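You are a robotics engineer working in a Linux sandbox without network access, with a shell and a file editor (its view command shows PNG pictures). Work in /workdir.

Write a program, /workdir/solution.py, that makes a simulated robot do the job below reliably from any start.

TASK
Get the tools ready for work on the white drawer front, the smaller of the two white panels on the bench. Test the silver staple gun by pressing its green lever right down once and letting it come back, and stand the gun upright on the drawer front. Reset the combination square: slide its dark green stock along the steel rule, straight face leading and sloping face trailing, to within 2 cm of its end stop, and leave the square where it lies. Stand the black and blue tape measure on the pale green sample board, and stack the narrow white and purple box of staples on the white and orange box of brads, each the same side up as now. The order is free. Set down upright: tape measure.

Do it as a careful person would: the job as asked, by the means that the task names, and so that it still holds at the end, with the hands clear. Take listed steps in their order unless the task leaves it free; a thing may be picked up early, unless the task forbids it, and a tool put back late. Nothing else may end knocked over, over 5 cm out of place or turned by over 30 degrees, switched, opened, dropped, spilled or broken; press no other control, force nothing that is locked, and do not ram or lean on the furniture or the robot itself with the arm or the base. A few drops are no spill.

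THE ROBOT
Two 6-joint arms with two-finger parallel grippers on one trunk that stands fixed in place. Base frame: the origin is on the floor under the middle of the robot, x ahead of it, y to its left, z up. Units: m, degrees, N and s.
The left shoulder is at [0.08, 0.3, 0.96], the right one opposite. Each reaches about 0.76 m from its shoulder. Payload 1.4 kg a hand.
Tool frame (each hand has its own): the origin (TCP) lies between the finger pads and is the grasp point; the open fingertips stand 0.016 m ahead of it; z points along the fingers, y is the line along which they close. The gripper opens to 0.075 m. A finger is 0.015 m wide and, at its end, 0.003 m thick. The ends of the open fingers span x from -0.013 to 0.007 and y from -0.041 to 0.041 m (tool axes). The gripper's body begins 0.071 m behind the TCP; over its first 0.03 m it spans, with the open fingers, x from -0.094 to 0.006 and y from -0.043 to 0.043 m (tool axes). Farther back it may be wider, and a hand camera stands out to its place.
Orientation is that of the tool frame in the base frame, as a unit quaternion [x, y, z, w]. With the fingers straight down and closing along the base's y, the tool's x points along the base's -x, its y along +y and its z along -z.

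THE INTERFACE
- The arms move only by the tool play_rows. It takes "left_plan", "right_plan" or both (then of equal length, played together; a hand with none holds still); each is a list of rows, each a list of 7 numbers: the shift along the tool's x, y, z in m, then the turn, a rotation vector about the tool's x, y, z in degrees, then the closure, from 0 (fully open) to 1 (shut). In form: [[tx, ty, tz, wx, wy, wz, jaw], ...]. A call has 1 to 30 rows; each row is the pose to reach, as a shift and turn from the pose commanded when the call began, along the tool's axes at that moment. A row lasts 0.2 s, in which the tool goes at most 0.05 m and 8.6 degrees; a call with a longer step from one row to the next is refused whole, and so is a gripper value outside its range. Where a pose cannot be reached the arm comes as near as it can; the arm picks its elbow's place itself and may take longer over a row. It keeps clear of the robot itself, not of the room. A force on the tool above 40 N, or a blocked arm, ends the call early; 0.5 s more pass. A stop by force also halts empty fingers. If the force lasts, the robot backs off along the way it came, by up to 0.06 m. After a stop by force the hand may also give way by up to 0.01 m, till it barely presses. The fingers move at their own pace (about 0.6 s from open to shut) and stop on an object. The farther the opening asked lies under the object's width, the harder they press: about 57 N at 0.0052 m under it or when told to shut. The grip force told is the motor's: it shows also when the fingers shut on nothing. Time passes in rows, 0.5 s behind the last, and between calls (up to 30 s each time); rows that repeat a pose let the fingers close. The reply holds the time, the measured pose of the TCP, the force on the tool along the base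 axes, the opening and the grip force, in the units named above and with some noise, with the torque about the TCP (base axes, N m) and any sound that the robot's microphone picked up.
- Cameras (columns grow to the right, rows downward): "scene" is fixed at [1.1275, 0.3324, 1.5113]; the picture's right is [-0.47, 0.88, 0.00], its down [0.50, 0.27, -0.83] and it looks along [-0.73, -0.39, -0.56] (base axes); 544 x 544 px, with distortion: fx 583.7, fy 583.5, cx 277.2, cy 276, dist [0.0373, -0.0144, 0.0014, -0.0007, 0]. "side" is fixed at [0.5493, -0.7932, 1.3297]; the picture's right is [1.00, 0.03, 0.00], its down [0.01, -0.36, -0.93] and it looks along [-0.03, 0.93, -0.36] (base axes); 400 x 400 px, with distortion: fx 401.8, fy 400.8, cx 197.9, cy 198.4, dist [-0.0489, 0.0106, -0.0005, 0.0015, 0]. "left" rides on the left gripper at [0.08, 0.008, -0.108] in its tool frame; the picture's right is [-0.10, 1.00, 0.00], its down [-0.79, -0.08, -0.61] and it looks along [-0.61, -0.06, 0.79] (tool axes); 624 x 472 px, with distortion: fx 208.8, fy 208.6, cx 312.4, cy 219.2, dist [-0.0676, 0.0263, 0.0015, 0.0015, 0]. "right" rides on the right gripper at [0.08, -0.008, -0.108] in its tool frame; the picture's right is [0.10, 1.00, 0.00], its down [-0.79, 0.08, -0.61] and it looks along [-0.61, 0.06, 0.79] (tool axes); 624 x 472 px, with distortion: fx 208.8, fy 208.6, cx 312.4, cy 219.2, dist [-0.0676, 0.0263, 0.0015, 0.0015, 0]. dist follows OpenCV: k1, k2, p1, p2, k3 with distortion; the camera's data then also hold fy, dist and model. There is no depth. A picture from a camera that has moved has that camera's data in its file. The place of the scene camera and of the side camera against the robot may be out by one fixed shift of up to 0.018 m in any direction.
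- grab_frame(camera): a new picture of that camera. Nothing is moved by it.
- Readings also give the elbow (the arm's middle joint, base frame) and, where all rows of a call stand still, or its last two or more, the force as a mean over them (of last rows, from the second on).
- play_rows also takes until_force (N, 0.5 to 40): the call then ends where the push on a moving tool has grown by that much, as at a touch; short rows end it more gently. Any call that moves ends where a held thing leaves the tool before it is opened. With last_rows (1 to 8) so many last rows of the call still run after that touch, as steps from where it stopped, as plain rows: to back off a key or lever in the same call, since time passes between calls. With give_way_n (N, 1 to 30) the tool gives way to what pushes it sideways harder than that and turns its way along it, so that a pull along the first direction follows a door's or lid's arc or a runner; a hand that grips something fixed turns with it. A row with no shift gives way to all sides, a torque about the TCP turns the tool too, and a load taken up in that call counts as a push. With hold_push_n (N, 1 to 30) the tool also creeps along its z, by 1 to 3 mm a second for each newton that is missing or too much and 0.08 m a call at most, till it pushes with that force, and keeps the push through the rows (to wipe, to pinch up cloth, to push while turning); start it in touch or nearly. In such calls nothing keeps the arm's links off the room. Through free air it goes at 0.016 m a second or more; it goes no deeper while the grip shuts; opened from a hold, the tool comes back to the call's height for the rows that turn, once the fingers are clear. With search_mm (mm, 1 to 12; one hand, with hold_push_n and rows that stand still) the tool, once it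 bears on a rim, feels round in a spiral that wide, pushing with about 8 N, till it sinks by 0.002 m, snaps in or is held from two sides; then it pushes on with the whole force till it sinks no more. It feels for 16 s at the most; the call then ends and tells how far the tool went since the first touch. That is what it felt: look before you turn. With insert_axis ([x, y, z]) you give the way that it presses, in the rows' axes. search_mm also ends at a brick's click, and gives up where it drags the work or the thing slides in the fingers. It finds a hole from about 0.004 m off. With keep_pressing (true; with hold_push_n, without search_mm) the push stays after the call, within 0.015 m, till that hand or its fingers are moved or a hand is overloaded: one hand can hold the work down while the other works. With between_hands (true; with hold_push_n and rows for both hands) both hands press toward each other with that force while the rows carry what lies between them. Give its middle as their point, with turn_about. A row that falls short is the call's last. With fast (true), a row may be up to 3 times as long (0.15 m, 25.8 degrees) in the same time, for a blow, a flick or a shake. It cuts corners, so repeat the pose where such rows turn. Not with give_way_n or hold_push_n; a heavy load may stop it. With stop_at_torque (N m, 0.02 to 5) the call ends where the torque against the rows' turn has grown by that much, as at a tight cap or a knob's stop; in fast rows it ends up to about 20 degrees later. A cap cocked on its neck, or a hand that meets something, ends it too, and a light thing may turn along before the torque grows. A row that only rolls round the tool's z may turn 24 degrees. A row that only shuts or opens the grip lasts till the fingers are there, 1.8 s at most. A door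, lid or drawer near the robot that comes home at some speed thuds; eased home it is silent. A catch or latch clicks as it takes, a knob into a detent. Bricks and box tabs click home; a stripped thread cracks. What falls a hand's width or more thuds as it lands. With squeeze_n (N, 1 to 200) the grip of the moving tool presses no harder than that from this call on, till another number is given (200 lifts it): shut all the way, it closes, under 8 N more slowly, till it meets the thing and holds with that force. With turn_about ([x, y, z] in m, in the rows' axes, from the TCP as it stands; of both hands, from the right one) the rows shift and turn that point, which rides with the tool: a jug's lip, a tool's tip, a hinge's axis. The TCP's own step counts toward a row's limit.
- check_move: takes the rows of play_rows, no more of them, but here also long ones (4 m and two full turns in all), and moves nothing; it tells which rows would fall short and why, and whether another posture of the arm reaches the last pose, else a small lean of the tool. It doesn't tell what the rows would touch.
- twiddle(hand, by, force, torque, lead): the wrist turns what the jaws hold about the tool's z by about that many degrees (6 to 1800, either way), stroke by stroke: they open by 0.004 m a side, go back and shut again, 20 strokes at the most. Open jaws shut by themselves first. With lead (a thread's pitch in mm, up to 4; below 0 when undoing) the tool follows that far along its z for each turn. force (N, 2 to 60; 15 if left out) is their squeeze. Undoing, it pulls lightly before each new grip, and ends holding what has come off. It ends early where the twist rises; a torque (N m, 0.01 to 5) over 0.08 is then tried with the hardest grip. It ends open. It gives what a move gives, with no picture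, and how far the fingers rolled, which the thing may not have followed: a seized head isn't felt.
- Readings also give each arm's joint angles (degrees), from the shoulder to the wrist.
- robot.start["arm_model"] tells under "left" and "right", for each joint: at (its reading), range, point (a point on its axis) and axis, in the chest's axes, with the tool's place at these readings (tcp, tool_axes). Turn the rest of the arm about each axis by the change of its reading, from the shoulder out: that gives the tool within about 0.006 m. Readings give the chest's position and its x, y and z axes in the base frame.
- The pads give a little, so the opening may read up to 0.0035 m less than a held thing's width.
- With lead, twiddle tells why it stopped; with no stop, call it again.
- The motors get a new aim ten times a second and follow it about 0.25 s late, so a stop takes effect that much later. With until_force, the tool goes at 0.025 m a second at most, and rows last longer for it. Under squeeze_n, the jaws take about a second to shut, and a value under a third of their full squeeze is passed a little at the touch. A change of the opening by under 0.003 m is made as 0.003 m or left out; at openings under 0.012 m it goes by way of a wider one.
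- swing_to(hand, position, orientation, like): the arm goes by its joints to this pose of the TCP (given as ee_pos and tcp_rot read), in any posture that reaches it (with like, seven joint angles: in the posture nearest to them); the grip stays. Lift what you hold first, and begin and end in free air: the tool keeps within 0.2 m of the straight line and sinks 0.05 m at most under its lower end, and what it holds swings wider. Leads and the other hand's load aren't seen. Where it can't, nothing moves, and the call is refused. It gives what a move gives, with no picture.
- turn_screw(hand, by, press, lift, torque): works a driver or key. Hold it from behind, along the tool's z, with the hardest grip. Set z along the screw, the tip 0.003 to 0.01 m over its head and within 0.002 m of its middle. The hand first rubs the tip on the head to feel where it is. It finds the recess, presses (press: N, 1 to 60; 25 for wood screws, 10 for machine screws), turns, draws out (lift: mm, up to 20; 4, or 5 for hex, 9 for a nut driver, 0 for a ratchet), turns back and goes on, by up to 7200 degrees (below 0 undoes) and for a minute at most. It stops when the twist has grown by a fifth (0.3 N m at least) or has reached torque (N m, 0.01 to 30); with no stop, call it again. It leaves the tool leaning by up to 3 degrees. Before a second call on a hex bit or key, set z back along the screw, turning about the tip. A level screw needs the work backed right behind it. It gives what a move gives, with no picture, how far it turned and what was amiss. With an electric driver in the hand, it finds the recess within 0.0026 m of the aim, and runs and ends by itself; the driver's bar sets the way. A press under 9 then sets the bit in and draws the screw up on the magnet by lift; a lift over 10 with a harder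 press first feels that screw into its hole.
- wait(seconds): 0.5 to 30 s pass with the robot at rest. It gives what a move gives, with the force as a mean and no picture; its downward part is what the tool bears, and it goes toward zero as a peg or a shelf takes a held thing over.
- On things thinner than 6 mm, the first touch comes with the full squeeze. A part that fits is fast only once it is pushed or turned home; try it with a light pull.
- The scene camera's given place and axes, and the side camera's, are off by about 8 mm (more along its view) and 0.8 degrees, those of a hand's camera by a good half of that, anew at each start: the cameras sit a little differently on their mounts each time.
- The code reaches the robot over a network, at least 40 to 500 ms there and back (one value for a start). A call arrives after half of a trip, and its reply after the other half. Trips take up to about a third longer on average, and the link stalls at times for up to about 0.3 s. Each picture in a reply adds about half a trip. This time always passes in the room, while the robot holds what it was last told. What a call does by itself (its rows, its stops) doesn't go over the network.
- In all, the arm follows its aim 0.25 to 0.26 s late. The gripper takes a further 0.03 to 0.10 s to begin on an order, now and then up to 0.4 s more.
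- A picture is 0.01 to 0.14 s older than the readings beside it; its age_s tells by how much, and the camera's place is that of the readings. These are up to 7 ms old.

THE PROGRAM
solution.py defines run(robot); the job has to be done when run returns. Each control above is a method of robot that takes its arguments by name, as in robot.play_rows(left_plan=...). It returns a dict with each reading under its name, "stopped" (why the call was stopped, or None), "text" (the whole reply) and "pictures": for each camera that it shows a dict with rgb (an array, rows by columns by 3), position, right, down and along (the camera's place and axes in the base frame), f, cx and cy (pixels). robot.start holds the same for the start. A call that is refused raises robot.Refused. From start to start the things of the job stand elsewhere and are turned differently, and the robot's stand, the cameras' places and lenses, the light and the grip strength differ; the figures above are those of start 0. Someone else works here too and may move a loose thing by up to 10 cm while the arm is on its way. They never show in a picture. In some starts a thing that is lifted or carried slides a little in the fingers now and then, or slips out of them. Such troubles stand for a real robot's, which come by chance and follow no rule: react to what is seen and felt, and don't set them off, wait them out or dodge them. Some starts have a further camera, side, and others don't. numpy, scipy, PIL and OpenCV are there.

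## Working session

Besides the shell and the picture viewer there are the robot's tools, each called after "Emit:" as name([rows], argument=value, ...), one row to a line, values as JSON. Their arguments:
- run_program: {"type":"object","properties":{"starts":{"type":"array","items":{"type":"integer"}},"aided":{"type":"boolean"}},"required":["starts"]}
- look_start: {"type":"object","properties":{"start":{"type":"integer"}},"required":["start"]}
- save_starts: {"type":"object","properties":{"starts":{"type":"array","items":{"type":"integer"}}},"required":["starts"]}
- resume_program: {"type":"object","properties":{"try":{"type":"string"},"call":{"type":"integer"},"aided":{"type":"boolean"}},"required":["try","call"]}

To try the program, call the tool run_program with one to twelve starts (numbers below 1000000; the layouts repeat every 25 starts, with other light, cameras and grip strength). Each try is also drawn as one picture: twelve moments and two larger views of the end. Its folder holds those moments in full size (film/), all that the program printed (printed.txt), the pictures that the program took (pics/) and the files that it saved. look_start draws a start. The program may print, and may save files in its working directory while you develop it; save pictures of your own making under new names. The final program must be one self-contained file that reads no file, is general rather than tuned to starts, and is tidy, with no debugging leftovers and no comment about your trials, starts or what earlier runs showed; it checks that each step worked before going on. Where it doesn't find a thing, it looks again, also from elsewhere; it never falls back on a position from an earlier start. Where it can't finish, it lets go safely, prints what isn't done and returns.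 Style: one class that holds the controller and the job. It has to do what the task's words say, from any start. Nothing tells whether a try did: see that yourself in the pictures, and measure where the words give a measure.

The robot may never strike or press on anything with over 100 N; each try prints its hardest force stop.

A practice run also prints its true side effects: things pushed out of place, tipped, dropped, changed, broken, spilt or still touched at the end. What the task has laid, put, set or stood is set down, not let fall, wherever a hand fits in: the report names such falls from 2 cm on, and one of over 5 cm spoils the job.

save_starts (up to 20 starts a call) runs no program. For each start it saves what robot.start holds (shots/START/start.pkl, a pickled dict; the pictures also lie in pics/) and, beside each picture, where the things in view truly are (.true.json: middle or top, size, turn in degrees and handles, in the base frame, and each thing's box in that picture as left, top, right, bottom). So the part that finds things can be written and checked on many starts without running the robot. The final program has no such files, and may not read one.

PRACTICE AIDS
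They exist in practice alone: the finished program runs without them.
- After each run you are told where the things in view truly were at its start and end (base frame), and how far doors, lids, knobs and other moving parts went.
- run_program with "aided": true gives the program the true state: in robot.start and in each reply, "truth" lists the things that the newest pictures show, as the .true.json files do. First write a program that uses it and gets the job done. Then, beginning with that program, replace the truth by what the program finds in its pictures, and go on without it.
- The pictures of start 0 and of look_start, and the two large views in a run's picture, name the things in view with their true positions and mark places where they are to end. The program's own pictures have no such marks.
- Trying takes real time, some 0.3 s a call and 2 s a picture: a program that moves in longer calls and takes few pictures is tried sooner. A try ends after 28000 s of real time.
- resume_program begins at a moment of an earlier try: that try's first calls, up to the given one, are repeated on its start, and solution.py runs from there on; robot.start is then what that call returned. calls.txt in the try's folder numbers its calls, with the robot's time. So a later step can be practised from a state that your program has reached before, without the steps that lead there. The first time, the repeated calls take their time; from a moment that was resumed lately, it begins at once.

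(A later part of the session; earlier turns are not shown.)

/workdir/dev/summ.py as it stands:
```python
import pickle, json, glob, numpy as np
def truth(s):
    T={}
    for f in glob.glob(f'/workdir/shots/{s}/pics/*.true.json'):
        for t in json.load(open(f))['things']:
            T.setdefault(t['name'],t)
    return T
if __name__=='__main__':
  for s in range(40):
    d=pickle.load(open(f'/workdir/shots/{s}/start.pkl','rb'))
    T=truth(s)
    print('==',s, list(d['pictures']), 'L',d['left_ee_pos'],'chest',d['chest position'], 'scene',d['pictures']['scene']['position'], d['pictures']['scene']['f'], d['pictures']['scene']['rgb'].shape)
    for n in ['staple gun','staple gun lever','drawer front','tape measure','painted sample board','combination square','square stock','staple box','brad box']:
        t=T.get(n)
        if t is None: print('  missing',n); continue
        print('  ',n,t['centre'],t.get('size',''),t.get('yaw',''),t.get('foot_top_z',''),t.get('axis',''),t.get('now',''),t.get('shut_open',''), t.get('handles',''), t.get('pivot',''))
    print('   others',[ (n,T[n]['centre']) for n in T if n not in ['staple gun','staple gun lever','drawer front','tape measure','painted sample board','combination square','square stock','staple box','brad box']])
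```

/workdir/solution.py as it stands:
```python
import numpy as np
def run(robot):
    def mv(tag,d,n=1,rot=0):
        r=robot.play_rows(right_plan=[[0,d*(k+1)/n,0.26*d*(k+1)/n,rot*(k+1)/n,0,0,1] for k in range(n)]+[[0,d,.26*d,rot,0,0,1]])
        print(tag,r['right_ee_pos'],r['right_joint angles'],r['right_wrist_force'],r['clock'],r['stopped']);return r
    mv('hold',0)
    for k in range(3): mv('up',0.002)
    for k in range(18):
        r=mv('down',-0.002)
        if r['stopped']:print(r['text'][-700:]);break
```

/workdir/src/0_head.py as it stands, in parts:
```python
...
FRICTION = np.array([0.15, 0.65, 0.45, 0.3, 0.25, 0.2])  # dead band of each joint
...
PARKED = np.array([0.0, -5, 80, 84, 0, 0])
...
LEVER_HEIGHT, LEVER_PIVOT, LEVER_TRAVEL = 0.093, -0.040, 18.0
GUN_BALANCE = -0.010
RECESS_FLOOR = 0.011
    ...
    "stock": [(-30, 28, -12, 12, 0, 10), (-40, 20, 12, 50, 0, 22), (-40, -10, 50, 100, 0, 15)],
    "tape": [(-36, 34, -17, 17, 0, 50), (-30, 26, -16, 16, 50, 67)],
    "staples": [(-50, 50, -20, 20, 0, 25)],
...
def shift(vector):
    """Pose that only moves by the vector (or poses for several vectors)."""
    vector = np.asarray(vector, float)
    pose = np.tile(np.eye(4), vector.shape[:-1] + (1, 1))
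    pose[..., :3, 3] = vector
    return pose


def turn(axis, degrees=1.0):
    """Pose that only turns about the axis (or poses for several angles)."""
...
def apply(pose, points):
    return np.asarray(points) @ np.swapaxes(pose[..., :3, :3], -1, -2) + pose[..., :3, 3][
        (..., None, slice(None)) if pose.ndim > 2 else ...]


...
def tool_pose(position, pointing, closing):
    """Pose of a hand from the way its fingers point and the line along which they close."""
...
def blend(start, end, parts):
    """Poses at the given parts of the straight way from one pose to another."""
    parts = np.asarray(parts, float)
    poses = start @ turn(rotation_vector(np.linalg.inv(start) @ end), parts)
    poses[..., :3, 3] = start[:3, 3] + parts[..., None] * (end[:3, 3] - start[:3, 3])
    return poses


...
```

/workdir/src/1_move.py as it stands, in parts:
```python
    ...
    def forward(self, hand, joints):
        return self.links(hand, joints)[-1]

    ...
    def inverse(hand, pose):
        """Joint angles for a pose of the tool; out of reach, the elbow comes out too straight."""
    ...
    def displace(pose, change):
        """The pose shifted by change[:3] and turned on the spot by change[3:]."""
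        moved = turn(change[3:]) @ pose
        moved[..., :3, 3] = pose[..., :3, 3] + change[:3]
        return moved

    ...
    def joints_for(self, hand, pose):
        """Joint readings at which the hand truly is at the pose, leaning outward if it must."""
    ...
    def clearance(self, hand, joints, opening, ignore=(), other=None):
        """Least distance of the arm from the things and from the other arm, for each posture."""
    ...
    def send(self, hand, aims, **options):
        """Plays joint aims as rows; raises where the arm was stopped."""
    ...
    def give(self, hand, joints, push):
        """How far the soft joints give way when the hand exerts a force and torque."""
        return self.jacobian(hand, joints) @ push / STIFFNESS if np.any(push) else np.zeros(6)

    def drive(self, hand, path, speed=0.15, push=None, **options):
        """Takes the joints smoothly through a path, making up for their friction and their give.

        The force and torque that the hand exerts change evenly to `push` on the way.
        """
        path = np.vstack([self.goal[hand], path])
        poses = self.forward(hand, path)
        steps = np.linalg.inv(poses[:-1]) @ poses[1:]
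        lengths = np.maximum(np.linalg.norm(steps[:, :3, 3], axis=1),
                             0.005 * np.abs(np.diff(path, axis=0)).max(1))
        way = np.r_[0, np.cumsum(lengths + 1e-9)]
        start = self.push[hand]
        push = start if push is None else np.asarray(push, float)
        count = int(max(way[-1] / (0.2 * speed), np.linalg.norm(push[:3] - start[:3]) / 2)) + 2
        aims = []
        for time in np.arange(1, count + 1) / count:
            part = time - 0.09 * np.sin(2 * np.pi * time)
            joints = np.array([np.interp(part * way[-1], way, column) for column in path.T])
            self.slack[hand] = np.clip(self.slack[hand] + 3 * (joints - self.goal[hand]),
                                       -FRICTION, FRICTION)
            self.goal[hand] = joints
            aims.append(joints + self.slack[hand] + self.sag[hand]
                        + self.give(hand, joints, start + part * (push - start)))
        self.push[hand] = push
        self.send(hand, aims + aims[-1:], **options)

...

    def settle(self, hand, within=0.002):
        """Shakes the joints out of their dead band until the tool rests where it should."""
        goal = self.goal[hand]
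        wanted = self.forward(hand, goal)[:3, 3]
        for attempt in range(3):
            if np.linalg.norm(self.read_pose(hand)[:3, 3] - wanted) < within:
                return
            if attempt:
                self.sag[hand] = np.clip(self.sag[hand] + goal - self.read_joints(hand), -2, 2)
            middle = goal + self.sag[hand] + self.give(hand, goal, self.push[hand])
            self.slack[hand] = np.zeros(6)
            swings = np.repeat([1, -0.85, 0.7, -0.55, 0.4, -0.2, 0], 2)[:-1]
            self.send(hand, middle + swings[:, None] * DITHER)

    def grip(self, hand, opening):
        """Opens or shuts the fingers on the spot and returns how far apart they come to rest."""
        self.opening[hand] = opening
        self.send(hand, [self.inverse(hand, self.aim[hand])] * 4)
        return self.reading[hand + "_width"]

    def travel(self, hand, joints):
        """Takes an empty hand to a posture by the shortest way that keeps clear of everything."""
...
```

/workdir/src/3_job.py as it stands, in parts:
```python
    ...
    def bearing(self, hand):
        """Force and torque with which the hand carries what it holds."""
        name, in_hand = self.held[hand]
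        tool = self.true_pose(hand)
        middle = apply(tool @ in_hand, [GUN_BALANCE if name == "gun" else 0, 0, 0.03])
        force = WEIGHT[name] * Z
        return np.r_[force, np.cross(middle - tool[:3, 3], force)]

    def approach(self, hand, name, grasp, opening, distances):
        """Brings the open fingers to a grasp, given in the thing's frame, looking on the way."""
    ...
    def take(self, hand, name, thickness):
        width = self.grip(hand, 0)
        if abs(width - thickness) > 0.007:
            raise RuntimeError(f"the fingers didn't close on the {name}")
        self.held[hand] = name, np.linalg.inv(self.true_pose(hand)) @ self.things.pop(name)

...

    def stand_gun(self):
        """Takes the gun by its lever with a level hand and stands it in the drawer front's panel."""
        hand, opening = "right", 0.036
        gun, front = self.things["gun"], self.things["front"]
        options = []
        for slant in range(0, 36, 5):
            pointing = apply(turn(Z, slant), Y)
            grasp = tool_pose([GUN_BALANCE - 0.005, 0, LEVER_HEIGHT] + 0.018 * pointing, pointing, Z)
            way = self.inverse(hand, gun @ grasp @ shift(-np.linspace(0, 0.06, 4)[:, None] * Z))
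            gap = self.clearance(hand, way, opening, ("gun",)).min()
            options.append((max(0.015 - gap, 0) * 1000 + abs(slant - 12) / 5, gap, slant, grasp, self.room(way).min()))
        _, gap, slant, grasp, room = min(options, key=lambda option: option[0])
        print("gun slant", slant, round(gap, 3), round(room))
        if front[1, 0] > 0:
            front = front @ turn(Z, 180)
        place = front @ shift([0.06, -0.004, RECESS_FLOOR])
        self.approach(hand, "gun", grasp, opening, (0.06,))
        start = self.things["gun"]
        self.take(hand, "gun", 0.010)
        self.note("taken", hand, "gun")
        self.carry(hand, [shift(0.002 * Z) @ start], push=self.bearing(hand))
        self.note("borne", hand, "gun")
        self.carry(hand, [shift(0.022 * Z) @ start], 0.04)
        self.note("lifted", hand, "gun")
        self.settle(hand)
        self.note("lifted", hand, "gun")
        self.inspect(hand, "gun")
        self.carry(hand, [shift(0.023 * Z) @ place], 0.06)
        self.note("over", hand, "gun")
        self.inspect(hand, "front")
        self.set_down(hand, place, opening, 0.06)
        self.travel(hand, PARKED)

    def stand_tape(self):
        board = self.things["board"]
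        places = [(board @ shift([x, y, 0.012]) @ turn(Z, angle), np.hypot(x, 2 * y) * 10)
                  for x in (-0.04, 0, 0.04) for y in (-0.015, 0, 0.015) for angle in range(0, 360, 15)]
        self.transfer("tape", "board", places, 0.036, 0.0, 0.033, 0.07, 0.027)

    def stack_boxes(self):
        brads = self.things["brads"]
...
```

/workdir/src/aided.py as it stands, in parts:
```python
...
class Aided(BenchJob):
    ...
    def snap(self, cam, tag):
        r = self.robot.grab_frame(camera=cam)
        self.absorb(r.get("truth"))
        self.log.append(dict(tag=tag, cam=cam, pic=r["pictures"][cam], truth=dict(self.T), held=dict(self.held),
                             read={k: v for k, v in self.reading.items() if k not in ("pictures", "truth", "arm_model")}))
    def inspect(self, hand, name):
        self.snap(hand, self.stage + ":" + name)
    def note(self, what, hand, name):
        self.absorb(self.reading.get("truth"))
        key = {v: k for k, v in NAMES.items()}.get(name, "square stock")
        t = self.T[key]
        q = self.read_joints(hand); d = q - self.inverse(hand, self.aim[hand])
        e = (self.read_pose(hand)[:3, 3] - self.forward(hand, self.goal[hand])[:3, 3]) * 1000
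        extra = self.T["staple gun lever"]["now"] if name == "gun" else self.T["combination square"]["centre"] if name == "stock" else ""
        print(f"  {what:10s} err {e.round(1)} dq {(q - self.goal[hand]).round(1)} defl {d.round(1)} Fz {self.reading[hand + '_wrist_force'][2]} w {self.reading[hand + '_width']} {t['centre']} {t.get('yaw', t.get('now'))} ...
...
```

View /workdir/start0/pics/000_scene.png

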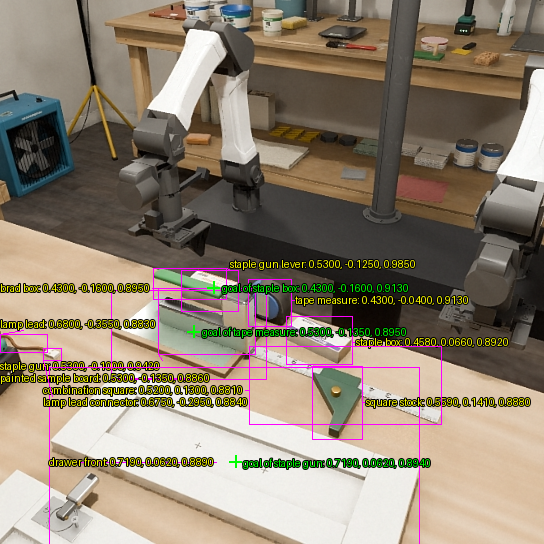

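```bash
cd /workdir; cat shots/0/pics/000_scene.true.json | head -c 5000; echo; cat dev/fake.py; ls runs/013_start0 runs/013_start0/*; cat runs/013_start0/printed.txt
```

```text
{"time_s": 0.0, "things": [{"name": "staple gun lever", "centre": [0.53, -0.125, 0.985], "handles": [[0.53, -0.16, 0.99]], "moves": "turns", "axis": [1.0, 0.0, 0.0], "pivot": [0.53, -0.06, 0.985], "now": -0.0, "shut_open": [0.0, 18.0], "box": [153, 268, 226, 299]}, {"name": "staple gun", "centre": [0.53, -0.1, 0.942], "size": [0.17, 0.028, 0.1], "yaw": -90.0, "tilt": 0, "foot_top_z": [0.892, 0.992], "box": [158, 288, 255, 354]}, {"name": "drawer front", "centre": [0.719, 0.062, 0.889], "size": [0.45, 0.15, 0.019], "yaw": -86.0, "tilt": 0, "foot_top_z": [0.88, 0.899], "box": [49, 367, 419, 555]}, {"name": "tape measure", "centre": [0.43, -0.04, 0.913], "size": [0.072, 0.032, 0.067], "yaw": -90.0, "tilt": 1, "foot_top_z": [0.88, 0.947], "box": [248, 279, 291, 326]}, {"name": "painted sample board", "centre": [0.53, -0.135, 0.886], "size": [0.22, 0.13, 0.012], "yaw": -90.0, "tilt": 0, "foot_top_z": [0.88, 0.892], "box": [111, 290, 266, 379]}, {"name": "square stock", "centre": [0.559, 0.141, 0.888], "handles": [[0.56, 0.14, 0.902]], "moves": "slides", "axis": [0.0, -1.0, 0.0], "now": 0.08, "shut_open": [0.0, 0.18], "box": [312, 366, 362, 439]}, {"name": "staple box", "centre": [0.458, 0.066, 0.892], "size": [0.1, 0.04, 0.025], "yaw": -98.0, "tilt": 0, "foot_top_z": [0.88, 0.905], "box": [286, 316, 352, 364]}, {"name": "brad box", "centre": [0.43, -0.16, 0.895], "size": [0.085, 0.055, 0.03], "yaw": -90.0, "tilt": 0, "foot_top_z": [0.88, 0.91], "box": [181, 270, 238, 311]}, {"name": "combination square", "centre": [0.52, 0.13, 0.881], "size": [0.3, 0.024, 0.003], "yaw": -90.0, "tilt": 0, "foot_top_z":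 [0.88, 0.883], "box": [249, 346, 441, 424]}, {"name": "lamp lead connector", "centre": [0.675, -0.295, 0.884], "size": [0.022, 0.014, 0.008], "yaw": -90.0, "tilt": 0, "foot_top_z": [0.88, 0.888], "box": [43, 348, 61, 360]}, {"name": "lamp lead", "centre": [0.68, -0.355, 0.883], "corners": [[0.68, -0.402, 0.883], [0.675, -0.309, 0.882], [0.675, -0.309, 0.882], [0.68, -0.402, 0.883]], "top_z": 0.883, "box": [0, 334, 47, 352]}, {"name": "cross-head screwdriver", "centre": [0.52, -0.695, 0.895], "size": [0.19, 0.027, 0.031], "yaw": -90.0, "tilt": 0, "foot_top_z": [0.88, 0.911]}, {"name": "lamp lead", "centre": [0.68, -0.505, 0.883], "corners": [[0.68, -0.458, 0.883], [0.68, -0.458, 0.883], [0.675, -0.551, 0.883], [0.675, -0.551, 0.883]], "top_z": 0.883}]}
"""kinematic stand-in robot for dry runs"""
import sys,pickle,importlib.util,numpy as np,time
sys.path.insert(0,'/workdir/dev')
from summ import truth
from scipy.spatial.transform import Rotation as Ro
sp=importlib.util.spec_from_file_location('sol','/workdir/solution.py');S=importlib.util.module_from_spec(sp);sp.loader.exec_module(S)
class Fake:
    class Refused(Exception):pass
    def __init__(s,n):
        s.start=pickle.load(open(f'/workdir/shots/{n}/start.pkl','rb'));s.start['truth']=list(truth(n).values());s.s=dict(s.start);s.rows=0
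    def play_rows(s,**k):
        for h in('left','right'):
            if h+'_plan' in k:
                r=k[h+'_plan'][-1];R=Ro.from_quat(s.s[h+'_tcp_rot']);s.rows+=len(k[h+'_plan'])
                s.s[h+'_ee_pos']=list(s.s[h+'_ee_pos']+R.apply(r[:3]));s.s[h+'_tcp_rot']=(R*Ro.from_rotvec(r[3:6],degrees=True)).as_quat()
                s.s[h+'_width']=0.075*(1-r[6]) if r[6]<1 else s.w
        s.s.update(stopped=None,text='heard: thud',truth=None);return dict(s.s)
    def grab_frame(s,camera): return dict(pictures=s.start['pictures'])
if __name__=='__main__':
  S.Aided.note=lambda *a:None;S.Aided.settle=lambda *a:None;S.pickle=type('P',(),{'dump':lambda *a:None});S.open=lambda *a:None
  for n in map(int,sys.argv[1:]):
    f=Fake(n);S.Aided.log=[];S.Aided.T={}
    class A(S.Aided):
        def absorb(s,t):
            if t:S.Aided.absorb(s,t)
        def grip(s,h,o):
            f.w={'test_gun':.022,'stand_gun':.01,'stand_tape':.033,'stack_boxes':.04}[s.stage];return S.Aided.grip(s,h,o)
    t=time.time();print('== start',n);A(f).run();print('rows',f.rows,'cpu',round(time.time()-t,1))
runs/013_start0/calls.txt
runs/013_start0/film.png
runs/013_start0/log.pkl
runs/013_start0/printed.txt
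runs/013_start0/solution.py

runs/013_start0:
calls.txt
film
film.png
log.pkl
pics
printed.txt
solution.py

runs/013_start0/film:
00_0s.png
01_13s.png
02_19s.png
03_29s.png
04_34s.png
05_48s.png
06_54s.png
07_74s.png
08_89s.png
09_101s.png
10_108s.png
11_113s.png

runs/013_start0/pics:
000_left.json
000_left.png
000_right.json
000_right.png
000_scene.json
000_scene.png
000_side.json
000_side.png
007_left.json
007_left.png
010_left.json
010_left.png
012_left.json
012_left.png
016_right.json
016_right.png
018_right.json
018_right.png
021_right.json
021_right.png
024_scene.json
024_scene.png
026_right.json
026_right.png
029_right.json
029_right.png
033_right.json
033_right.png
050_right.json
050_right.png
054_right.json
054_right.png
061_right.json
061_right.png
069_right.json
069_right.png
073_right.json
073_right.png
075_scene.json
075_scene.png
  pinch 10   err [-2.8 -0.2 -0.5] dq [ 0.  -0.2  0.4  0.3 -0.  -0.5] defl [ 0.  -0.2  0.4  0.3 -0.  -0.5] Fz 0.9 w 0.0223 [0.529, -0.1, 0.942] -91.0 1 -0.0 
  press 25.5 err [-5.9  2.8 -0.6] dq [ 0.  -0.3  0.9  0.4  1.2 -0.2] defl [-1.9 -8.  -4.9 -5.5  5.3  0.7] Fz 23.8 w 0.0223 [0.528, -0.098, 0.942] -91.0 1 16.7 
  press 27.0 err [-5.8  3.4 -2.5] dq [ 0.2 -0.1  0.7  0.6  0.8  0.1] defl [-2.1 -8.1 -5.4 -5.8  5.6  1. ] Fz 25.9 w 0.0223 [0.528, -0.098, 0.942] -91.0 1 17.7 heard: thud
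  tested     err [-0.2  0.8 -2. ] dq [ 0.1  0.1  0.3 -0.1 -0.1  0. ] defl [ 0.   0.7 -0.2  0.2 -0.3 -0.2] Fz 4.4 w 0.0601 [0.529, -0.097, 0.942] -91.0 0 -0.0 
gun slant 30 0.014 12
  taken      err [-0.  -0.  -2.3] dq [-0.   0.1 -0.   0.3  0.1 -0.6] defl [ 0.   0.1  0.2  0.4  0.  -0.6] Fz 0.0 w 0.0093 [0.536, -0.096, 0.942] -86.0 0 -0.0 
  borne      err [ 0.5 -0.6  1.9] dq [-0.1  0.1 -0.1 -0.6  0.2 -0.2] defl [ 0.   3.6  2.4  9.  -0.1 -1.8] Fz -9.9 w 0.0093 [0.536, -0.096, 0.942] -86.0 0 -0.0 
  lifted     err [ 0.6 -0.3  4.8] dq [-0.1  0.2 -0.2 -1.4  0.3 -0.2] defl [-0.   3.7  2.7  8.2 -0.  -1.8] Fz -10.9 w 0.0096 [0.537, -0.096, 0.965] -86.0 1 -0.0 
  lifted     err [ 1.   0.5 -0.2] dq [ 0.1  0.  -0.3  0.4 -0.2 -0.2] defl [ 0.1  2.6  2.2  9.5 -0.2 -1.9] Fz -7.7 w 0.0096 [0.536, -0.097, 0.961] -87.0 0 -0.0 
  over       err [-0.9 -1.1  7.7] dq [-0.1 -0.8  0.4 -0.1  0.2  0.1] defl [-0.2  2.3  3.8  8.9  0.4 -1.6] Fz -5.9 w 0.0093 [0.72, -0.001, 0.965] -86.0 0 -0.0 
FAILED stand_gun stopped in row 6 (right hand): the arm was blocked; the commanded pose is now the measured one
```

```bash
cd /workdir; python - <<'E'
import re
p='src/1_move.py'; s=open(p).read()
old=s[s.index('    def drive(self'):s.index('    def settle(self')]
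new='''    def aims_along(self, hand, path, speed, push=None, count=None):
        """Joint aims that follow a path smoothly and make up for the joints' friction and give.

        The force and torque that the hand exerts change evenly to `push` on the way.
        """
        path = np.vstack([self.goal[hand], path])
        poses = self.forward(hand, path)
        steps = np.linalg.inv(poses[:-1]) @ poses[1:]
        lengths = np.maximum(np.linalg.norm(steps[:, :3, 3], axis=1),
                             0.005 * np.abs(np.diff(path, axis=0)).max(1))
        way = np.r_[0, np.cumsum(lengths + 1e-9)]
        start = self.push[hand]
        push = start if push is None else np.asarray(push, float)
        count = count or 2 + int(max(way[-1] / (0.2 * speed), np.linalg.norm((push - start)[:3]) / 2))
        aims = []
        for time in np.arange(1, count + 1) / count:
            part = time - 0.09 * np.sin(2 * np.pi * time)
            joints = np.array([np.interp(part * way[-1], way, column) for column in path.T])
            self.slack[hand] = np.clip(self.slack[hand] + 3 * (joints - self.goal[hand]),
                                       -FRICTION, FRICTION)
            self.goal[hand] = joints
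            aims.append(joints + self.slack[hand] + self.sag[hand]
                        + self.give(hand, joints, start + part * (push - start)))
        self.push[hand] = push
        return aims

    def drive(self, hand, path, speed=0.15, push=None, **options):
        aims = self.aims_along(hand, path, speed, push)
        self.send(hand, aims + aims[-1:], **options)

    def line(self, hand, poses):
        """Joint path that takes the tool along straight lines through true poses."""
        last = self.displace(self.forward(hand, self.goal[hand]), self.misplaced[hand])
        path = []
        for pose in np.reshape(poses, (-1, 4, 4)):
            path += [self.joints_for(hand, part) for part in blend(last, pose, np.arange(1, 7) / 6)]
            last = pose
        return path

    def glide(self, hand, poses, speed=0.06, **options):
        self.drive(hand, self.line(hand, poses), speed, **options)

'''
s=s.replace(old,new); open(p,'w').write(s)

p='src/0_head.py'; s=open(p).read()
s=s.replace('''"tape": [(-36, 34, -17, 17, 0, 50), (-30, 26, -16, 16, 50, 67)],''','''"tape": [(-36, 34, -17, 17, 0, 48), (-29, 29, -16, 16, 48, 59), (-20, 20, -16, 16, 59, 67)],''')
open(p,'w').write(s)

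p='src/3_job.py'; s=open(p).read()
old=s[s.index('    def stand_gun(self'):s.index('    def stand_tape(self')]
new='''    def stand_gun(self):
        """Takes the gun by its lever with a level hand and stands it in the drawer front's panel."""
        hand, opening = "right", 0.036
        gun, front = self.things["gun"], self.things["front"]
        options = []
        for along in (-0.005, 0.002, 0.009, 0.016):
            for slant in range(-5, 21, 5):
                pointing = apply(turn(Z, slant), Y)
                grasp = tool_pose([GUN_BALANCE + along, 0, LEVER_HEIGHT] + 0.018 * pointing, pointing, Z)
                way = self.inverse(hand, gun @ grasp @ shift(-np.linspace(0, 0.06, 4)[:, None] * Z))
                gap = self.clearance(hand, way, opening).min()
                aside = self.clearance(hand, way, opening, ("gun",)).min()
                cost = 1000 * (max(0.010 - gap, 0) + max(0.018 - aside, 0) / 2) + abs(slant - 5) / 5 + 200 * abs(along)
                options.append((cost, gap, aside, along, slant, grasp))
        _, gap, aside, along, slant, grasp = min(options, key=lambda option: option[0])
        print("gun slant", slant, along, round(gap, 3), round(aside, 3))
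        if front[1, 0] > 0:
            front = front @ turn(Z, 180)
        place = front @ shift([0.05, -0.004, RECESS_FLOOR])
        self.approach(hand, "gun", grasp, opening, (0.06,))
        start = self.things["gun"]
        self.take(hand, "gun", 0.010)
        self.note("taken", hand, "gun")
        self.snap(hand, "stand_gun:held")
        tool, load = np.linalg.inv(self.held[hand][1]), self.bearing(hand)
        aims = []
        for pose, push, count in ((shift(0.002 * Z) @ start, load, 4), (shift(0.021 * Z) @ start, load, 3),
                                  (shift(0.021 * Z) @ place, load, 12), (shift(0.001 * Z) @ place, load, 5),
                                  (shift(-0.002 * Z) @ place, np.zeros(6), 5)):
            aims += self.aims_along(hand, self.line(hand, pose @ tool), 0, push, count)
        self.send(hand, aims + aims[-1:])
        self.note("down", hand, "gun")
        self.snap(hand, "stand_gun:down")
        self.things["gun"], self.held[hand] = place, None
        self.grip(hand, opening)
        self.glide(hand, place @ tool @ shift(-0.06 * Z), 0.05)
        self.note("left", hand, "gun")
        self.inspect(hand, "gun")
        self.travel(hand, PARKED)

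'''
s=s.replace(old,new); open(p,'w').write(s)
E
cat > build.sh <<'E'
#!/bin/sh
cd /workdir; cat src/0_head.py src/1_move.py src/3_job.py src/aided.py > solution.py
E
chmod +x build.sh; ./build.sh; python dev/fake.py 0 1 2 3 4 5 6 7 8 9 10 11 12 13 14 15 16 17 18 19 20 21 22 23 24 2>&1 | tr '\n' ' ' | sed 's/==/\n/g'
```

```text
 start 0 gun slant 0 0.002 0.013 0.015 tape right 0.88 tilt -22.0 turn -15.0 staples right 1.61 tilt -30.0 turn 8.0 square 13 17 0.022187590569521905 rows 620 cpu 1.1 
 start 1 gun slant 0 0.002 0.013 0.015 tape right 0.85 tilt -22.0 turn -15.0 staples right 2.17 tilt -15.0 turn -19.0 square 10 23 0.024873519153949992 rows 624 cpu 1.1 
 start 2 gun slant 0 0.002 0.013 0.015 tape right 0.85 tilt -22.0 turn -15.0 staples left 3.78 tilt -45.0 turn -14.0 square 10 23 0.024873519153949992 rows 620 cpu 1.1 
 start 3 gun slant 5 0.002 0.011 0.011 tape right 1.18 tilt 30.0 turn -17.0 staples right 2.45 tilt 22.0 turn 76.0 square 18 39 0.019572705396364836 rows 660 cpu 1.2 
 start 4 gun slant 0 0.002 0.013 0.015 tape right 1.18 tilt -30.0 turn -15.0 staples left 30.16 tilt 60.0 turn -8.0 square 18 39 0.019572705396364836 rows 666 cpu 1.1 
 start 5 gun slant 10 0.002 0.01 0.013 tape right 0.84 tilt 22.0 turn -7.0 staples left 3.35 tilt -38.0 turn -67.0 square 13 17 0.022187590569521905 rows 626 cpu 1.3 
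 start 6 gun slant 0 -0.005 0.013 0.015 tape right 0.92 tilt -22.0 turn -21.0 staples right 1.56 tilt 30.0 turn -5.0 square 10 23 0.024873519153949992 rows 624 cpu 0.9 
 start 7 gun slant 5 0.002 0.011 0.011 tape right 1.29 tilt 30.0 turn -40.0 staples left 11.47 tilt -53.0 turn 15.0 square 21 32 0.022035546086056384 rows 630 cpu 1.2 
 start 8 gun slant 5 0.002 0.011 0.029 tape left 1.69 tilt -53.0 turn 8.0 staples right 2.07 tilt -30.0 turn 40.0 square 10 23 0.024873519153949992 rows 646 cpu 1.1 
 start 9 gun slant 10 0.002 0.01 0.014 tape right 0.87 tilt 22.0 turn -14.0 FAILED stack_boxes there is no way to move the staples rows 378 cpu 1.0 
 start 10 gun slant 10 0.002 0.01 0.011 tape right 0.69 tilt 15.0 turn -26.0 staples right 1.91 tilt 30.0 turn -11.0 square 10 23 0.024873519153949992 rows 616 cpu 1.0 
 start 11 gun slant 0 0.002 0.013 0.015 tape right 0.63 tilt -15.0 turn -15.0 staples right 2.55 tilt 15.0 turn -23.0 square 10 30 0.02094228865839497 rows 636 cpu 1.0 
 start 12 gun slant 0 0.002 0.013 0.015 tape right 0.88 tilt -22.0 turn -15.0 staples right 2.95 tilt -38.0 turn 21.0 square 13 17 0.022187590569521905 rows 627 cpu 1.0 
 start 13 gun slant 0 0.002 0.013 0.015 tape right 0.63 tilt -15.0 turn -15.0 staples right 1.95 tilt -22.0 turn 84.0 square 10 30 0.02094228865839497 rows 647 cpu 1.0 
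 start 14 gun slant 10 0.002 0.01 0.014 tape right 0.82 tilt 22.0 turn -10.0 staples left 3.8 tilt 45.0 turn -7.0 square 10 23 0.024873519153949992 rows 630 cpu 1.1 
 start 15 gun slant 0 0.002 0.013 0.015 tape right 0.63 tilt -15.0 turn -15.0 staples right 2.44 tilt -30.0 turn -64.0 square 10 30 0.02094228865839497 rows 635 cpu 1.0 
 start 16 gun slant 0 0.002 0.013 0.015 tape right 0.85 tilt -22.0 turn -15.0 FAILED stack_boxes there is no way to move the staples rows 370 cpu 0.8 
 start 17 gun slant 10 0.009 0.01 0.016 tape right 0.88 tilt -22.0 turn -14.0 staples left 6.96 tilt 45.0 turn 19.0 square 10 23 0.024873519153949992 rows 639 cpu 1.2 
 start 18 gun slant 5 0.002 0.011 0.029 FAILED stand_tape there is no way to move the tape rows 275 cpu 1.1 
 start 19 gun slant 10 0.002 0.01 0.019 tape right 0.73 tilt 22.0 turn 9.0 staples right 4.17 tilt 38.0 turn -4.0 square 18 39 0.019572705396364836 rows 624 cpu 1.3 
 start 20 gun slant 10 0.002 0.01 0.021 tape right 2.89 tilt -30.0 turn 3.0 staples right 2.39 tilt 30.0 turn 68.0 square 21 32 0.022035546086056384 rows 642 cpu 1.7 
 start 21 gun slant 5 0.002 0.011 0.011 tape right 0.95 tilt 22.0 turn -22.0 staples left 3.15 tilt 38.0 turn -51.0 square 13 17 0.022187590569521905 rows 624 cpu 1.2 
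 start 22 gun slant 0 0.002 0.013 0.015 tape right 0.88 tilt -22.0 turn -15.0 staples right 3.05 tilt 38.0 turn 30.0 square 13 17 0.022187590569521905 rows 627 cpu 1.2 
 start 23 gun slant 0 0.002 0.013 0.015 tape right 0.85 tilt -22.0 turn -15.0 staples right 3.28 tilt -30.0 turn 3.0 square 10 23 0.024873519153949992 rows 620 cpu 1.1 
 start 24 gun slant 5 0.002 0.011 0.011 tape right 0.79 tilt -15.0 turn -34.0 staples right 1.35 tilt -15.0 turn 28.0 square 10 30 0.02094228865839497 rows 612 cpu 1.0 
```

Emit:
run_program(starts=[0,7], aided=true)

```text
start 0: the program ran to its end; ended at 219 s after 117 calls; force stops 0; side effects: none; picture: runs/015_start0/film.png
truly, at the start (base frame, m): staple gun lever middle [0.53, -0.125, 0.985], turned to -0.0 degrees (shut 0.0, open 18.0); staple gun middle [0.53, -0.1, 0.942], turned -90.0 degrees; drawer front middle [0.719, 0.062, 0.889], turned -86.0 degrees; tape measure middle [0.43, -0.04, 0.913], turned -90.0 degrees; painted sample board middle [0.53, -0.135, 0.886], turned -90.0 degrees; square stock middle [0.559, 0.141, 0.888], slid to 0.08 (shut 0.0, open 0.18); staple box middle [0.458, 0.066, 0.892], turned -98.0 degrees; brad box middle [0.43, -0.16, 0.895], turned -90.0 degrees; combination square middle [0.52, 0.13, 0.881], turned -90.0 degrees; lamp lead connector middle [0.675, -0.295, 0.884], turned -90.0 degrees; lamp lead middle [0.68, -0.355, 0.883]; cross-head screwdriver middle [0.52, -0.695, 0.895], turned -90.0 degrees; lamp lead middle [0.68, -0.505, 0.883]
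truly, at the end (base frame, m): staple gun lever middle [0.721, -0.013, 0.984], turned to -0.0 degrees (shut 0.0, open 18.0); staple gun middle [0.72, 0.012, 0.941], turned -87.0 degrees; drawer front middle [0.719, 0.062, 0.889], turned -86.0 degrees; tape measure middle [0.529, -0.133, 0.925], turned -107.0 degrees; painted sample board middle [0.53, -0.134, 0.886], turned -90.0 degrees; square stock middle [0.56, 0.198, 0.888], slid to 0.0232 (shut 0.0, open 0.18); staple box middle [0.428, -0.161, 0.922], turned -92.0 degrees; brad box middle [0.43, -0.162, 0.895], turned -91.0 degrees; combination square middle [0.52, 0.13, 0.881], turned -90.0 degrees; lamp lead connector middle [0.675, -0.295, 0.884], turned -90.0 degrees; impact driver direction switch middle [0.744, -0.336, 1.122], turned to -24.0 degrees (shut -24.0, open 24.0); lamp lead middle [0.68, -0.355, 0.883]; lamp lead splice middle [0.68, -0.43, 0.883], turned -90.0 degrees
truly, parts that move: staple gun lever turns from 0 (shut) to 18 (open) degrees: -0 at the start, -0 to 17.2 on the way, -0 at the end; square stock slides from 0 (shut) to 180 (open) mm: 80 at the start, 23.2 to 80 on the way, 23.2 at the end; impact driver direction switch turns from -24 (shut) to 24 (open) degrees: -24 at the start, -24 to -24 on the way, -24 at the end; impact driver trigger slides from 0 (shut) to 8 (open) mm: -0 at the start, -0 to -0 on the way, -0 at the end; impact driver battery left release key turns from 0 (shut) to 8 (open) degrees: -0 at the start, -0 to -0 on the way, -0 at the end; fourth hinge screw slides from 0 (shut) to 12 (open) mm: 12 at the start, 12 to 12 on the way, 12 at the end; third hinge screw slides from 0 (shut) to 12 (open) mm: 0 at the start, 0 to 0 on the way, 0 at the end; cordless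 drill battery right release key turns from 0 (shut) to 8 (open) degrees: -0 at the start, -0 to -0 on the way, -0 at the end
06.0 2  
  left       err [-2.1  0.1 -3.4] dq [ 0.1  0.   0.7 -0.  -0.   0.4] defl [ 0.2  0.7  0.3 -0.3 -0.3  0.6] Fz 2.9 w 0.0698 [0.529, -0.133, 0.925] -107.0 1  
staples right 1.6 tilt -30.0 turn 7.0
  taken      err [ 1.3 -0.6  1.5] dq [-0.1 -0.2  0.1 -0.2 -0.2  0.1] defl [-0.2 -0.9 -0.3  0.1  0.  -0.1] Fz 2.0 w 0.0394 [0.459, 0.066, 0.893] -99.0 0  
  lifted     err [3.7 1.4 7.3] dq [-0.1 -0.6 -0.1 -0.8 -0.1  0.2] defl [-0.1 -0.2  1.   0.1 -0.4 -0. ] Fz -3.8 w 0.0394 [0.462, 0.068, 0.945] -99.0 1  
  over       err [-0.7 -0.1 -1.2] dq [ 0.   0.3 -0.2  0.4  0.  -0.1] defl [ 0.   0.6  0.3  0.4 -0.5  0. ] Fz -0.8 w 0.0394 [0.429, -0.16, 0.939] -92.0 1  
  low        err [ 0.3 -0.3 -0.9] dq [-0.1  0.3 -0.2  0.2  0.1 -0.1] defl [-0.  -0.1 -0.2  0.5 -0.5  0. ] Fz 1.2 w 0.0394 [0.43, -0.16, 0.929] -92.0 0  
  down       err [-1.6 -0.5 -1.1] dq [ 0.1  0.4 -0.4  0.8 -0.2 -0. ] defl [ 0.1 -0.8 -0.9  0.6  0.2  0.1] Fz 5.2 w 0.0394 [0.428, -0.161, 0.923] -92.0 1  
  left       err [-1.9 -1.9 -3.5] dq [-0.   0.6 -0.2  0.8 -0.5 -0.2] defl [ 0.2  0.8  0.1  0.1 -0.4  0.2] Fz -1.6 w 0.0694 [0.428, -0.161, 0.922] -92.0 0  
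square 13 17 0.022187590569521905
  pinned     err [-1.5 -1.4 -0.1] dq [ 0.  -0.4  0.6  0.1 -0.4 -0. ] defl [ 0.1 -2.9 -1.4 -2.   2.4  0.8] Fz 6.3 w 0.0 [0.52, 0.13, 0.881] -90.0 0  
  hooked     err [-1.8 -0.3  0.6] dq [-0.1 -0.6  1.  -0.4 -0.1 -0.2] defl [ 0.  -0.5  0.3 -0.2  0.1  0.1] Fz 2.9 w 0.075 [0.559, 0.141, 0.888] 0.08  [0.52, 0.13, 0.881] 
  slid       err [  0.2 -11.   -0.8] dq [-0.6 -0.2  0.5 -1.3 -1.5 -0.5] defl [-0.8 -0.1 -0.2 -1.1 -1.  -0.7] Fz 2.5 w 0.075 [0.559, 0.141, 0.888] 0.08  [0.52, 0.13, 0.881] 
  slid       err [  0.6 -22.9  -2.3] dq [-1.3  0.2 -0.  -1.8 -3.3 -1.1] defl [-1.4  0.3 -0.7 -1.6 -2.8 -1.3] Fz 2.4 w 0.075 [0.559, 0.141, 0.888] 0.08  [0.52, 0.13, 0.881] 
  slid       err [  4.3 -30.1   4.2] dq [-1.6 -0.2 -0.8 -2.  -4.5 -1.4] defl [-1.7 -0.  -1.6 -1.9 -4.  -1.5] Fz 3.4 w 0.075 [0.559, 0.152, 0.888] 0.0682  [0.52, 0.13, 0.881] 
  slid       err [  4.2 -29.6   2.7] dq [-1.6 -0.3 -0.2 -2.3 -4.6 -1.4] defl [-1.7 -0.2 -0.9 -2.1 -4.1 -1.6] Fz 4.1 w 0.075 [0.56, 0.173, 0.888] 0.0475  [0.52, 0.13, 0.881] 
  slid       err [  4.1 -25.9   0.8] dq [-1.4 -0.1 -0.2 -1.8 -4.1 -1.4] defl [-1.6  0.1 -1.  -1.7 -3.6 -1.5] Fz 2.9 w 0.075 [0.56, 0.197, 0.888] 0.0233  [0.52, 0.13, 0.881] 
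  done       err [-0.  -1.1 -4. ] dq [-0.1  0.5 -0.1  0.2 -0.  -0. ] defl [ 0.1 -0.3  0.4 -0.2 -0.2  0. ] Fz -1.5 w 0.0 [0.52, 0.13, 0.881] -90.0 0

start 7: the program ran to its end; ended at 62 s after 40 calls; force stops 0; side effects: stapler lever is still touched; picture: runs/015_start7/film.png
truly, at the start (base frame, m): staple gun lever middle [0.58, -0.175, 0.985], turned to -0.0 degrees (shut 0.0, open 18.0); staple gun middle [0.58, -0.15, 0.942], turned -90.0 degrees; drawer front middle [0.748, -0.012, 0.889], turned 91.0 degrees; tape measure middle [0.466, -0.075, 0.913], turned 85.0 degrees; painted sample board middle [0.58, -0.185, 0.886], turned -90.0 degrees; square stock middle [0.609, 0.091, 0.888], slid to 0.08 (shut 0.0, open 0.18); staple box middle [0.512, 0.029, 0.892], turned 105.0 degrees; brad box middle [0.48, -0.21, 0.895], turned -90.0 degrees; combination square middle [0.57, 0.08, 0.881], turned -90.0 degrees; lamp lead connector middle [0.725, -0.345, 0.884], turned -90.0 degrees; lamp lead middle [0.73, -0.405, 0.883]; lamp lead splice middle [0.73, -0.48, 0.883], turned -90.0 degrees; lamp lead middle [0.73, -0.555, 0.883]; cross-head screwdriver middle [0.57, -0.745, 0.895], turned -90.0 degrees; impact driver battery middle [0.83, -0.38, 0.905], turned 10.0 degrees
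truly, at the end (base frame, m): staple gun lever middle [0.593, -0.162, 0.982], turned to 2.2 degrees (shut 0.0, open 18.0); staple gun middle [0.595, -0.137, 0.942], turned -96.0 degrees; drawer front middle [0.748, -0.012, 0.889], turned 91.0 degrees; tape measure middle [0.466, -0.075, 0.913], turned 85.0 degrees; painted sample board middle [0.58, -0.184, 0.886], turned -90.0 degrees; square stock middle [0.609, 0.091, 0.888], slid to 0.08 (shut 0.0, open 0.18); staple box middle [0.512, 0.029, 0.892], turned 105.0 degrees; brad box middle [0.48, -0.21, 0.895], turned -90.0 degrees; lamp lead connector middle [0.725, -0.345, 0.884], turned -90.0 degrees; lamp lead middle [0.73, -0.405, 0.883]; impact driver middle [0.821, -0.382, 1.023], turned 10.0 degrees; impact driver direction switch middle [0.794, -0.386, 1.122], turned to -24.0 degrees (shut -24.0, open 24.0); impact driver battery left release key middle [0.852, -0.337, 0.906], turned to -0.0 degrees (shut 0.0, open 8.0); impact driver battery middle [0.83, -0.38, 0.905], turned 10.0 degrees; lamp lead splice middle [0.73, -0.48, 0.883], turned -90.0 degrees; impact driver trigger middle [0.859, -0.375, 1.04], slid to -0.0 (shut 0.0, open 0.008)
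truly, parts that move: staple gun lever turns from 0 (shut) to 18 (open) degrees: -0 at the start, -0 to 17.9 on the way, 2.2 at the end; square stock slides from 0 (shut) to 180 (open) mm: 80 at the start, 80 to 80 on the way, 80 at the end; impact driver direction switch turns from -24 (shut) to 24 (open) degrees: -24 at the start, -24 to -24 on the way, -24 at the end; impact driver trigger slides from 0 (shut) to 8 (open) mm: -0 at the start, -0 to -0 on the way, -0 at the end; impact driver battery left release key turns from 0 (shut) to 8 (open) degrees: -0 at the start, -0 to -0 on the way, -0 at the end
  pinch 16   err [-10.1   0.1   4.9] dq [ 0.  -0.2 -1.2  3.1  0.1 -0.2] defl [ 0.  -0.1 -0.9  3.2  0.1 -0.1] Fz 0.5 w 0.0213 [0.575, -0.15, 0.943] -90.0 7 -0.0 
  press 25.5 err [-4.1  2.3  0.1] dq [ 0.  -0.4  0.7  0.1  0.7 -1.3] defl [-2.2 -8.4 -5.1 -8.1  5.3 -0. ] Fz 23.3 w 0.0213 [0.573, -0.148, 0.943] -91.0 9 16.2 
  press 27.0 err [-4.1  3.1 -1.3] dq [ 0.1 -0.   0.4  0.4  0.8 -1.1] defl [-2.4 -8.6 -5.7 -8.3  5.8  0.2] Fz 24.5 w 0.0213 [0.573, -0.147, 0.943] -91.0 9 17.1 
  press 28.5 err [-3.9  3.2 -2.3] dq [ 0.1  0.2  0.3  0.5  0.8 -1.1] defl [-2.8 -9.  -6.2 -8.7  6.5  0.2] Fz 25.5 w 0.0213 [0.574, -0.146, 0.943] -91.0 9 17.9 
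FAILED test_gun stopped in row 3 (right hand): the arm was blocked; the commanded pose is now the measured one
```

```bash
cd /workdir; cat dev/summ.py | head -20; python - <<'E'
import sys; sys.path.insert(0,'dev')
from summ import truth
for s in range(25):
    t=truth(s)
    f=lambda n:(f"{t[n]['centre'][0]:.3f} {t[n]['centre'][1]:+.3f} {t[n]['yaw']:+5.0f}" if n in t else '-')
    print(s,'gun',f('staple gun'),'| tape',f('tape measure'),'| stap',f('staple box'),'| brad',f('brad box'),'| front',f('drawer front'))
E
cat runs/015_start0/printed.txt | head -16
```

```text
import pickle, json, glob, numpy as np
def truth(s):
    T={}
    for f in glob.glob(f'/workdir/shots/{s}/pics/*.true.json'):
        for t in json.load(open(f))['things']:
            T.setdefault(t['name'],t)
    return T
if __name__=='__main__':
  for s in range(40):
    d=pickle.load(open(f'/workdir/shots/{s}/start.pkl','rb'))
    T=truth(s)
    print('==',s, list(d['pictures']), 'L',d['left_ee_pos'],'chest',d['chest position'], 'scene',d['pictures']['scene']['position'], d['pictures']['scene']['f'], d['pictures']['scene']['rgb'].shape)
    for n in ['staple gun','staple gun lever','drawer front','tape measure','painted sample board','combination square','square stock','staple box','brad box']:
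        t=T.get(n)
        if t is None: print('  missing',n); continue
        print('  ',n,t['centre'],t.get('size',''),t.get('yaw',''),t.get('foot_top_z',''),t.get('axis',''),t.get('now',''),t.get('shut_open',''), t.get('handles',''), t.get('pivot',''))
    print('   others',[ (n,T[n]['centre']) for n in T if n not in ['staple gun','staple gun lever','drawer front','tape measure','painted sample board','combination square','square stock','staple box','brad box']])
0 gun 0.530 -0.100   -90 | tape 0.430 -0.040   -90 | stap 0.458 +0.066   -98 | brad 0.430 -0.160   -90 | front 0.719 +0.062   -86
1 gun 0.530 -0.150   -90 | tape 0.430 -0.090   -90 | stap 0.441 +0.035   -71 | brad 0.430 -0.210   -90 | front 0.717 -0.038   +88
2 gun 0.530 -0.150   -90 | tape 0.430 -0.090   -90 | stap 0.448 +0.014  +119 | brad 0.430 -0.210   -90 | front 0.700 +0.000   -90
3 gun 0.580 -0.200   -90 | tape 0.485 -0.096   +92 | stap 0.497 +0.000   +14 | brad 0.480 -0.260   -90 | front 0.750 -0.050   -90
4 gun 0.580 -0.200   -90 | tape 0.480 -0.140   -90 | stap 0.506 +0.100   -52 | brad 0.480 -0.260   -90 | front 0.750 -0.050   -90
5 gun 0.530 -0.100   -90 | tape 0.419 -0.055   +82 | stap 0.451 +0.101  +172 | brad 0.430 -0.160   -90 | front 0.718 +0.060   +93
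6 gun 0.530 -0.150   -90 | tape 0.417 -0.084   -84 | stap 0.444 +0.044   +95 | brad 0.430 -0.210   -90 | front 0.700 +0.000   -90
7 gun 0.580 -0.150   -90 | tape 0.466 -0.075   +85 | stap 0.512 +0.029  +105 | brad 0.480 -0.210   -90 | front 0.748 -0.012   +91
8 gun 0.530 -0.150   -90 | tape 0.443 -0.004  +127 | stap 0.454 +0.109  -132 | brad 0.420 -0.218   +88 | front 0.700 +0.000   -90
9 gun 0.530 -0.100   -90 | tape 0.415 -0.060   +89 | stap 0.483 +0.123   +86 | brad 0.430 -0.160   -90 | front 0.716 -0.018   +92
10 gun 0.530 -0.150   -90 | tape 0.424 -0.111   +71 | stap 0.438 +0.074   +86 | brad 0.430 -0.210   -90 | front 0.700 +0.000   -90
11 gun 0.530 -0.200   -90 | tape 0.430 -0.140   -90 | stap 0.446 +0.008  +113 | brad 0.430 -0.260   -90 | front 0.700 -0.050   -90
12 gun 0.530 -0.100   -90 | tape 0.430 -0.040   -90 | stap 0.430 +0.165  -111 | brad 0.430 -0.160   -90 | front 0.700 +0.050   -90
13 gun 0.530 -0.200   -90 | tape 0.430 -0.140   -90 | stap 0.451 +0.011  -174 | brad 0.430 -0.260   -90 | front 0.714 -0.078   +90
14 gun 0.530 -0.150   -90 | tape 0.423 -0.110   +85 | stap 0.442 +0.096   -68 | brad 0.430 -0.210   -90 | front 0.717 -0.008   -83
15 gun 0.530 -0.200   -90 | tape 0.430 -0.140   -90 | stap 0.446 +0.056  +169 | brad 0.430 -0.260   -90 | front 0.695 -0.130   +89
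16 gun 0.530 -0.150   -90 | tape 0.430 -0.090   -90 | stap 0.477 +0.063  +101 | brad 0.430 -0.210   -90 | front 0.700 +0.000   -90
17 gun 0.530 -0.150   -90 | tape 0.417 -0.041   -91 | stap 0.471 +0.139   -94 | brad 0.430 -0.210   -90 | front 0.700 +0.000   -90
18 gun 0.530 -0.150   -90 | tape 0.421 +0.045   +81 | stap 0.476 +0.076   -91 | brad 0.430 -0.210   -90 | front 0.700 +0.000   -90
19 gun 0.580 -0.200   -90 | tape 0.478 -0.085    -9 | stap 0.504 +0.028   +79 | brad 0.480 -0.260   -90 | front 0.750 -0.050   -90
20 gun 0.580 -0.150   -90 | tape 0.486 -0.027  -168 | stap 0.489 +0.050   +22 | brad 0.480 -0.210   -90 | front 0.750 +0.000   -90
21 gun 0.530 -0.100   -90 | tape 0.421 -0.011   +97 | stap 0.443 +0.094   -24 | brad 0.430 -0.160   -90 | front 0.700 +0.050   -90
22 gun 0.530 -0.100   -90 | tape 0.430 -0.040   -90 | stap 0.444 +0.141   +60 | brad 0.430 -0.160   -90 | front 0.715 +0.013   -86
23 gun 0.530 -0.150   -90 | tape 0.430 -0.090   -90 | stap 0.469 +0.029   -93 | brad 0.430 -0.210   -90 | front 0.698 -0.012   +89
24 gun 0.530 -0.200   -90 | tape 0.429 -0.131  -101 | stap 0.454 -0.001  -133 | brad 0.430 -0.260   -90 | front 0.700 -0.050   -90
  pinch 10   err [-1.6 -0.2 -1.3] dq [ 0.  -0.4  1.  -0.4 -0.1 -0.4] defl [ 0.  -0.4  1.  -0.4 -0.1 -0.4] Fz 3.2 w 0.0226 [0.529, -0.1, 0.942] -90.0 1 -0.0 
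  press 25.5 err [-5.3  2.7 -0.3] dq [-0.  -0.1  0.5  0.7  1.3 -0.4] defl [-2.  -7.7 -5.4 -5.5  5.5  0.5] Fz 24.5 w 0.0223 [0.529, -0.098, 0.942] -91.0 1 17.2 heard: thud
  tested     err [-0.3  1.3 -1.5] dq [ 0.1 -0.1  0.6 -0.4  0.2  0. ] defl [-0.1 -0.5  1.  -0.7 -0.  -0.2] Fz -2.5 w 0.0601 [0.53, -0.097, 0.942] -91.0 0 -0.0 
gun slant 5 0.002 0.011 0.013
  taken      err [-0.8  0.1 -2.7] dq [ 0.1 -0.2  0.1  0.8 -0.1 -0.5] defl [ 0.2 -0.9  0.6  0.5 -0.4 -0.3] Fz 2.5 w 0.0087 [0.531, -0.097, 0.942] -91.0 0 -0.0 
  down       err [-0.9  0.6  4.9] dq [ 0.1 -0.4  0.3 -0.5 -0.1 -0.3] defl [-0.1 -1.1 -0.2 -0.2 -0.3 -0.1] Fz 2.8 w 0.0087 [0.72, 0.012, 0.941] -87.0 0 -0.0 
  left       err [-0.7 -0.5 -6.3] dq [-0.1  0.2  0.4  0.2  0.2 -0.1] defl [-0.2  0.8 -0.1  0.5  0.5  0. ] Fz -1.9 w 0.0357 [0.72, 0.012, 0.941] -87.0 0 -0.0 
tape right 0.89 tilt -22.0 turn -15.0
  taken      err [-0.6 -0.6 -2.9] dq [ 0.   0.2  0.3 -0.2 -0.1  0. ] defl [-0.1 -0.4 -0.2  0.1  0.2 -0.2] Fz 1.9 w 0.0319 [0.428, -0.04, 0.913] -91.0 1  
  lifted     err [-1.1 -0.  -1.4] dq [ 0.1  0.4 -0.4  0.5 -0.1 -0.1] defl [-0.   1.   0.6  0.7 -0.2 -0.3] Fz -4.6 w 0.0319 [0.427, -0.04, 0.938] -91.0 0  
  over       err [ 0.2 -0.7 -1.3] dq [ 0.   0.4 -0.5  0.4 -0.3  0.1] defl [ 0.2  0.6  0.4  0.5 -0.6 -0.1] Fz -5.4 w 0.0316 [0.528, -0.132, 0.935] -106.0 1  
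  low        err [ 1.2 -0.4  1.4] dq [-0.   0.3 -0.9  0.5 -0.3  0.2] defl [ 0.1  1.8 -0.9  1.2 -0.6  0. ] Fz -0.2 w 0.0316 [0.529, -0.132, 0.926] -106.0 1  
  down       err [ 0.9 -0.7  6.7] dq [-0.1 -0.5 -0.5  0.4 -0.2  0.1] defl [ 0.1  0.1 -1.   0.7 -0.2 -0.1] Fz 3.4 w 0.0316 [0.529, -0.132, 0.926] -106.0 2  
  left       err [-2.1  0.1 -3.4] dq [ 0.1  0.   0.7 -0.  -0.   0.4] defl [ 0.2  0.7  0.3 -0.3 -0.3  0.6] Fz 2.9 w 0.0698 [0.529, -0.133, 0.925] -107.0 1  
staples right 1.6 tilt -30.0 turn 7.0
  taken      err [ 1.3 -0.6  1.5] dq [-0.1 -0.2  0.1 -0.2 -0.2  0.1] defl [-0.2 -0.9 -0.3  0.1  0.  -0.1] Fz 2.0 w 0.0394 [0.459, 0.066, 0.893] -99.0 0  
```

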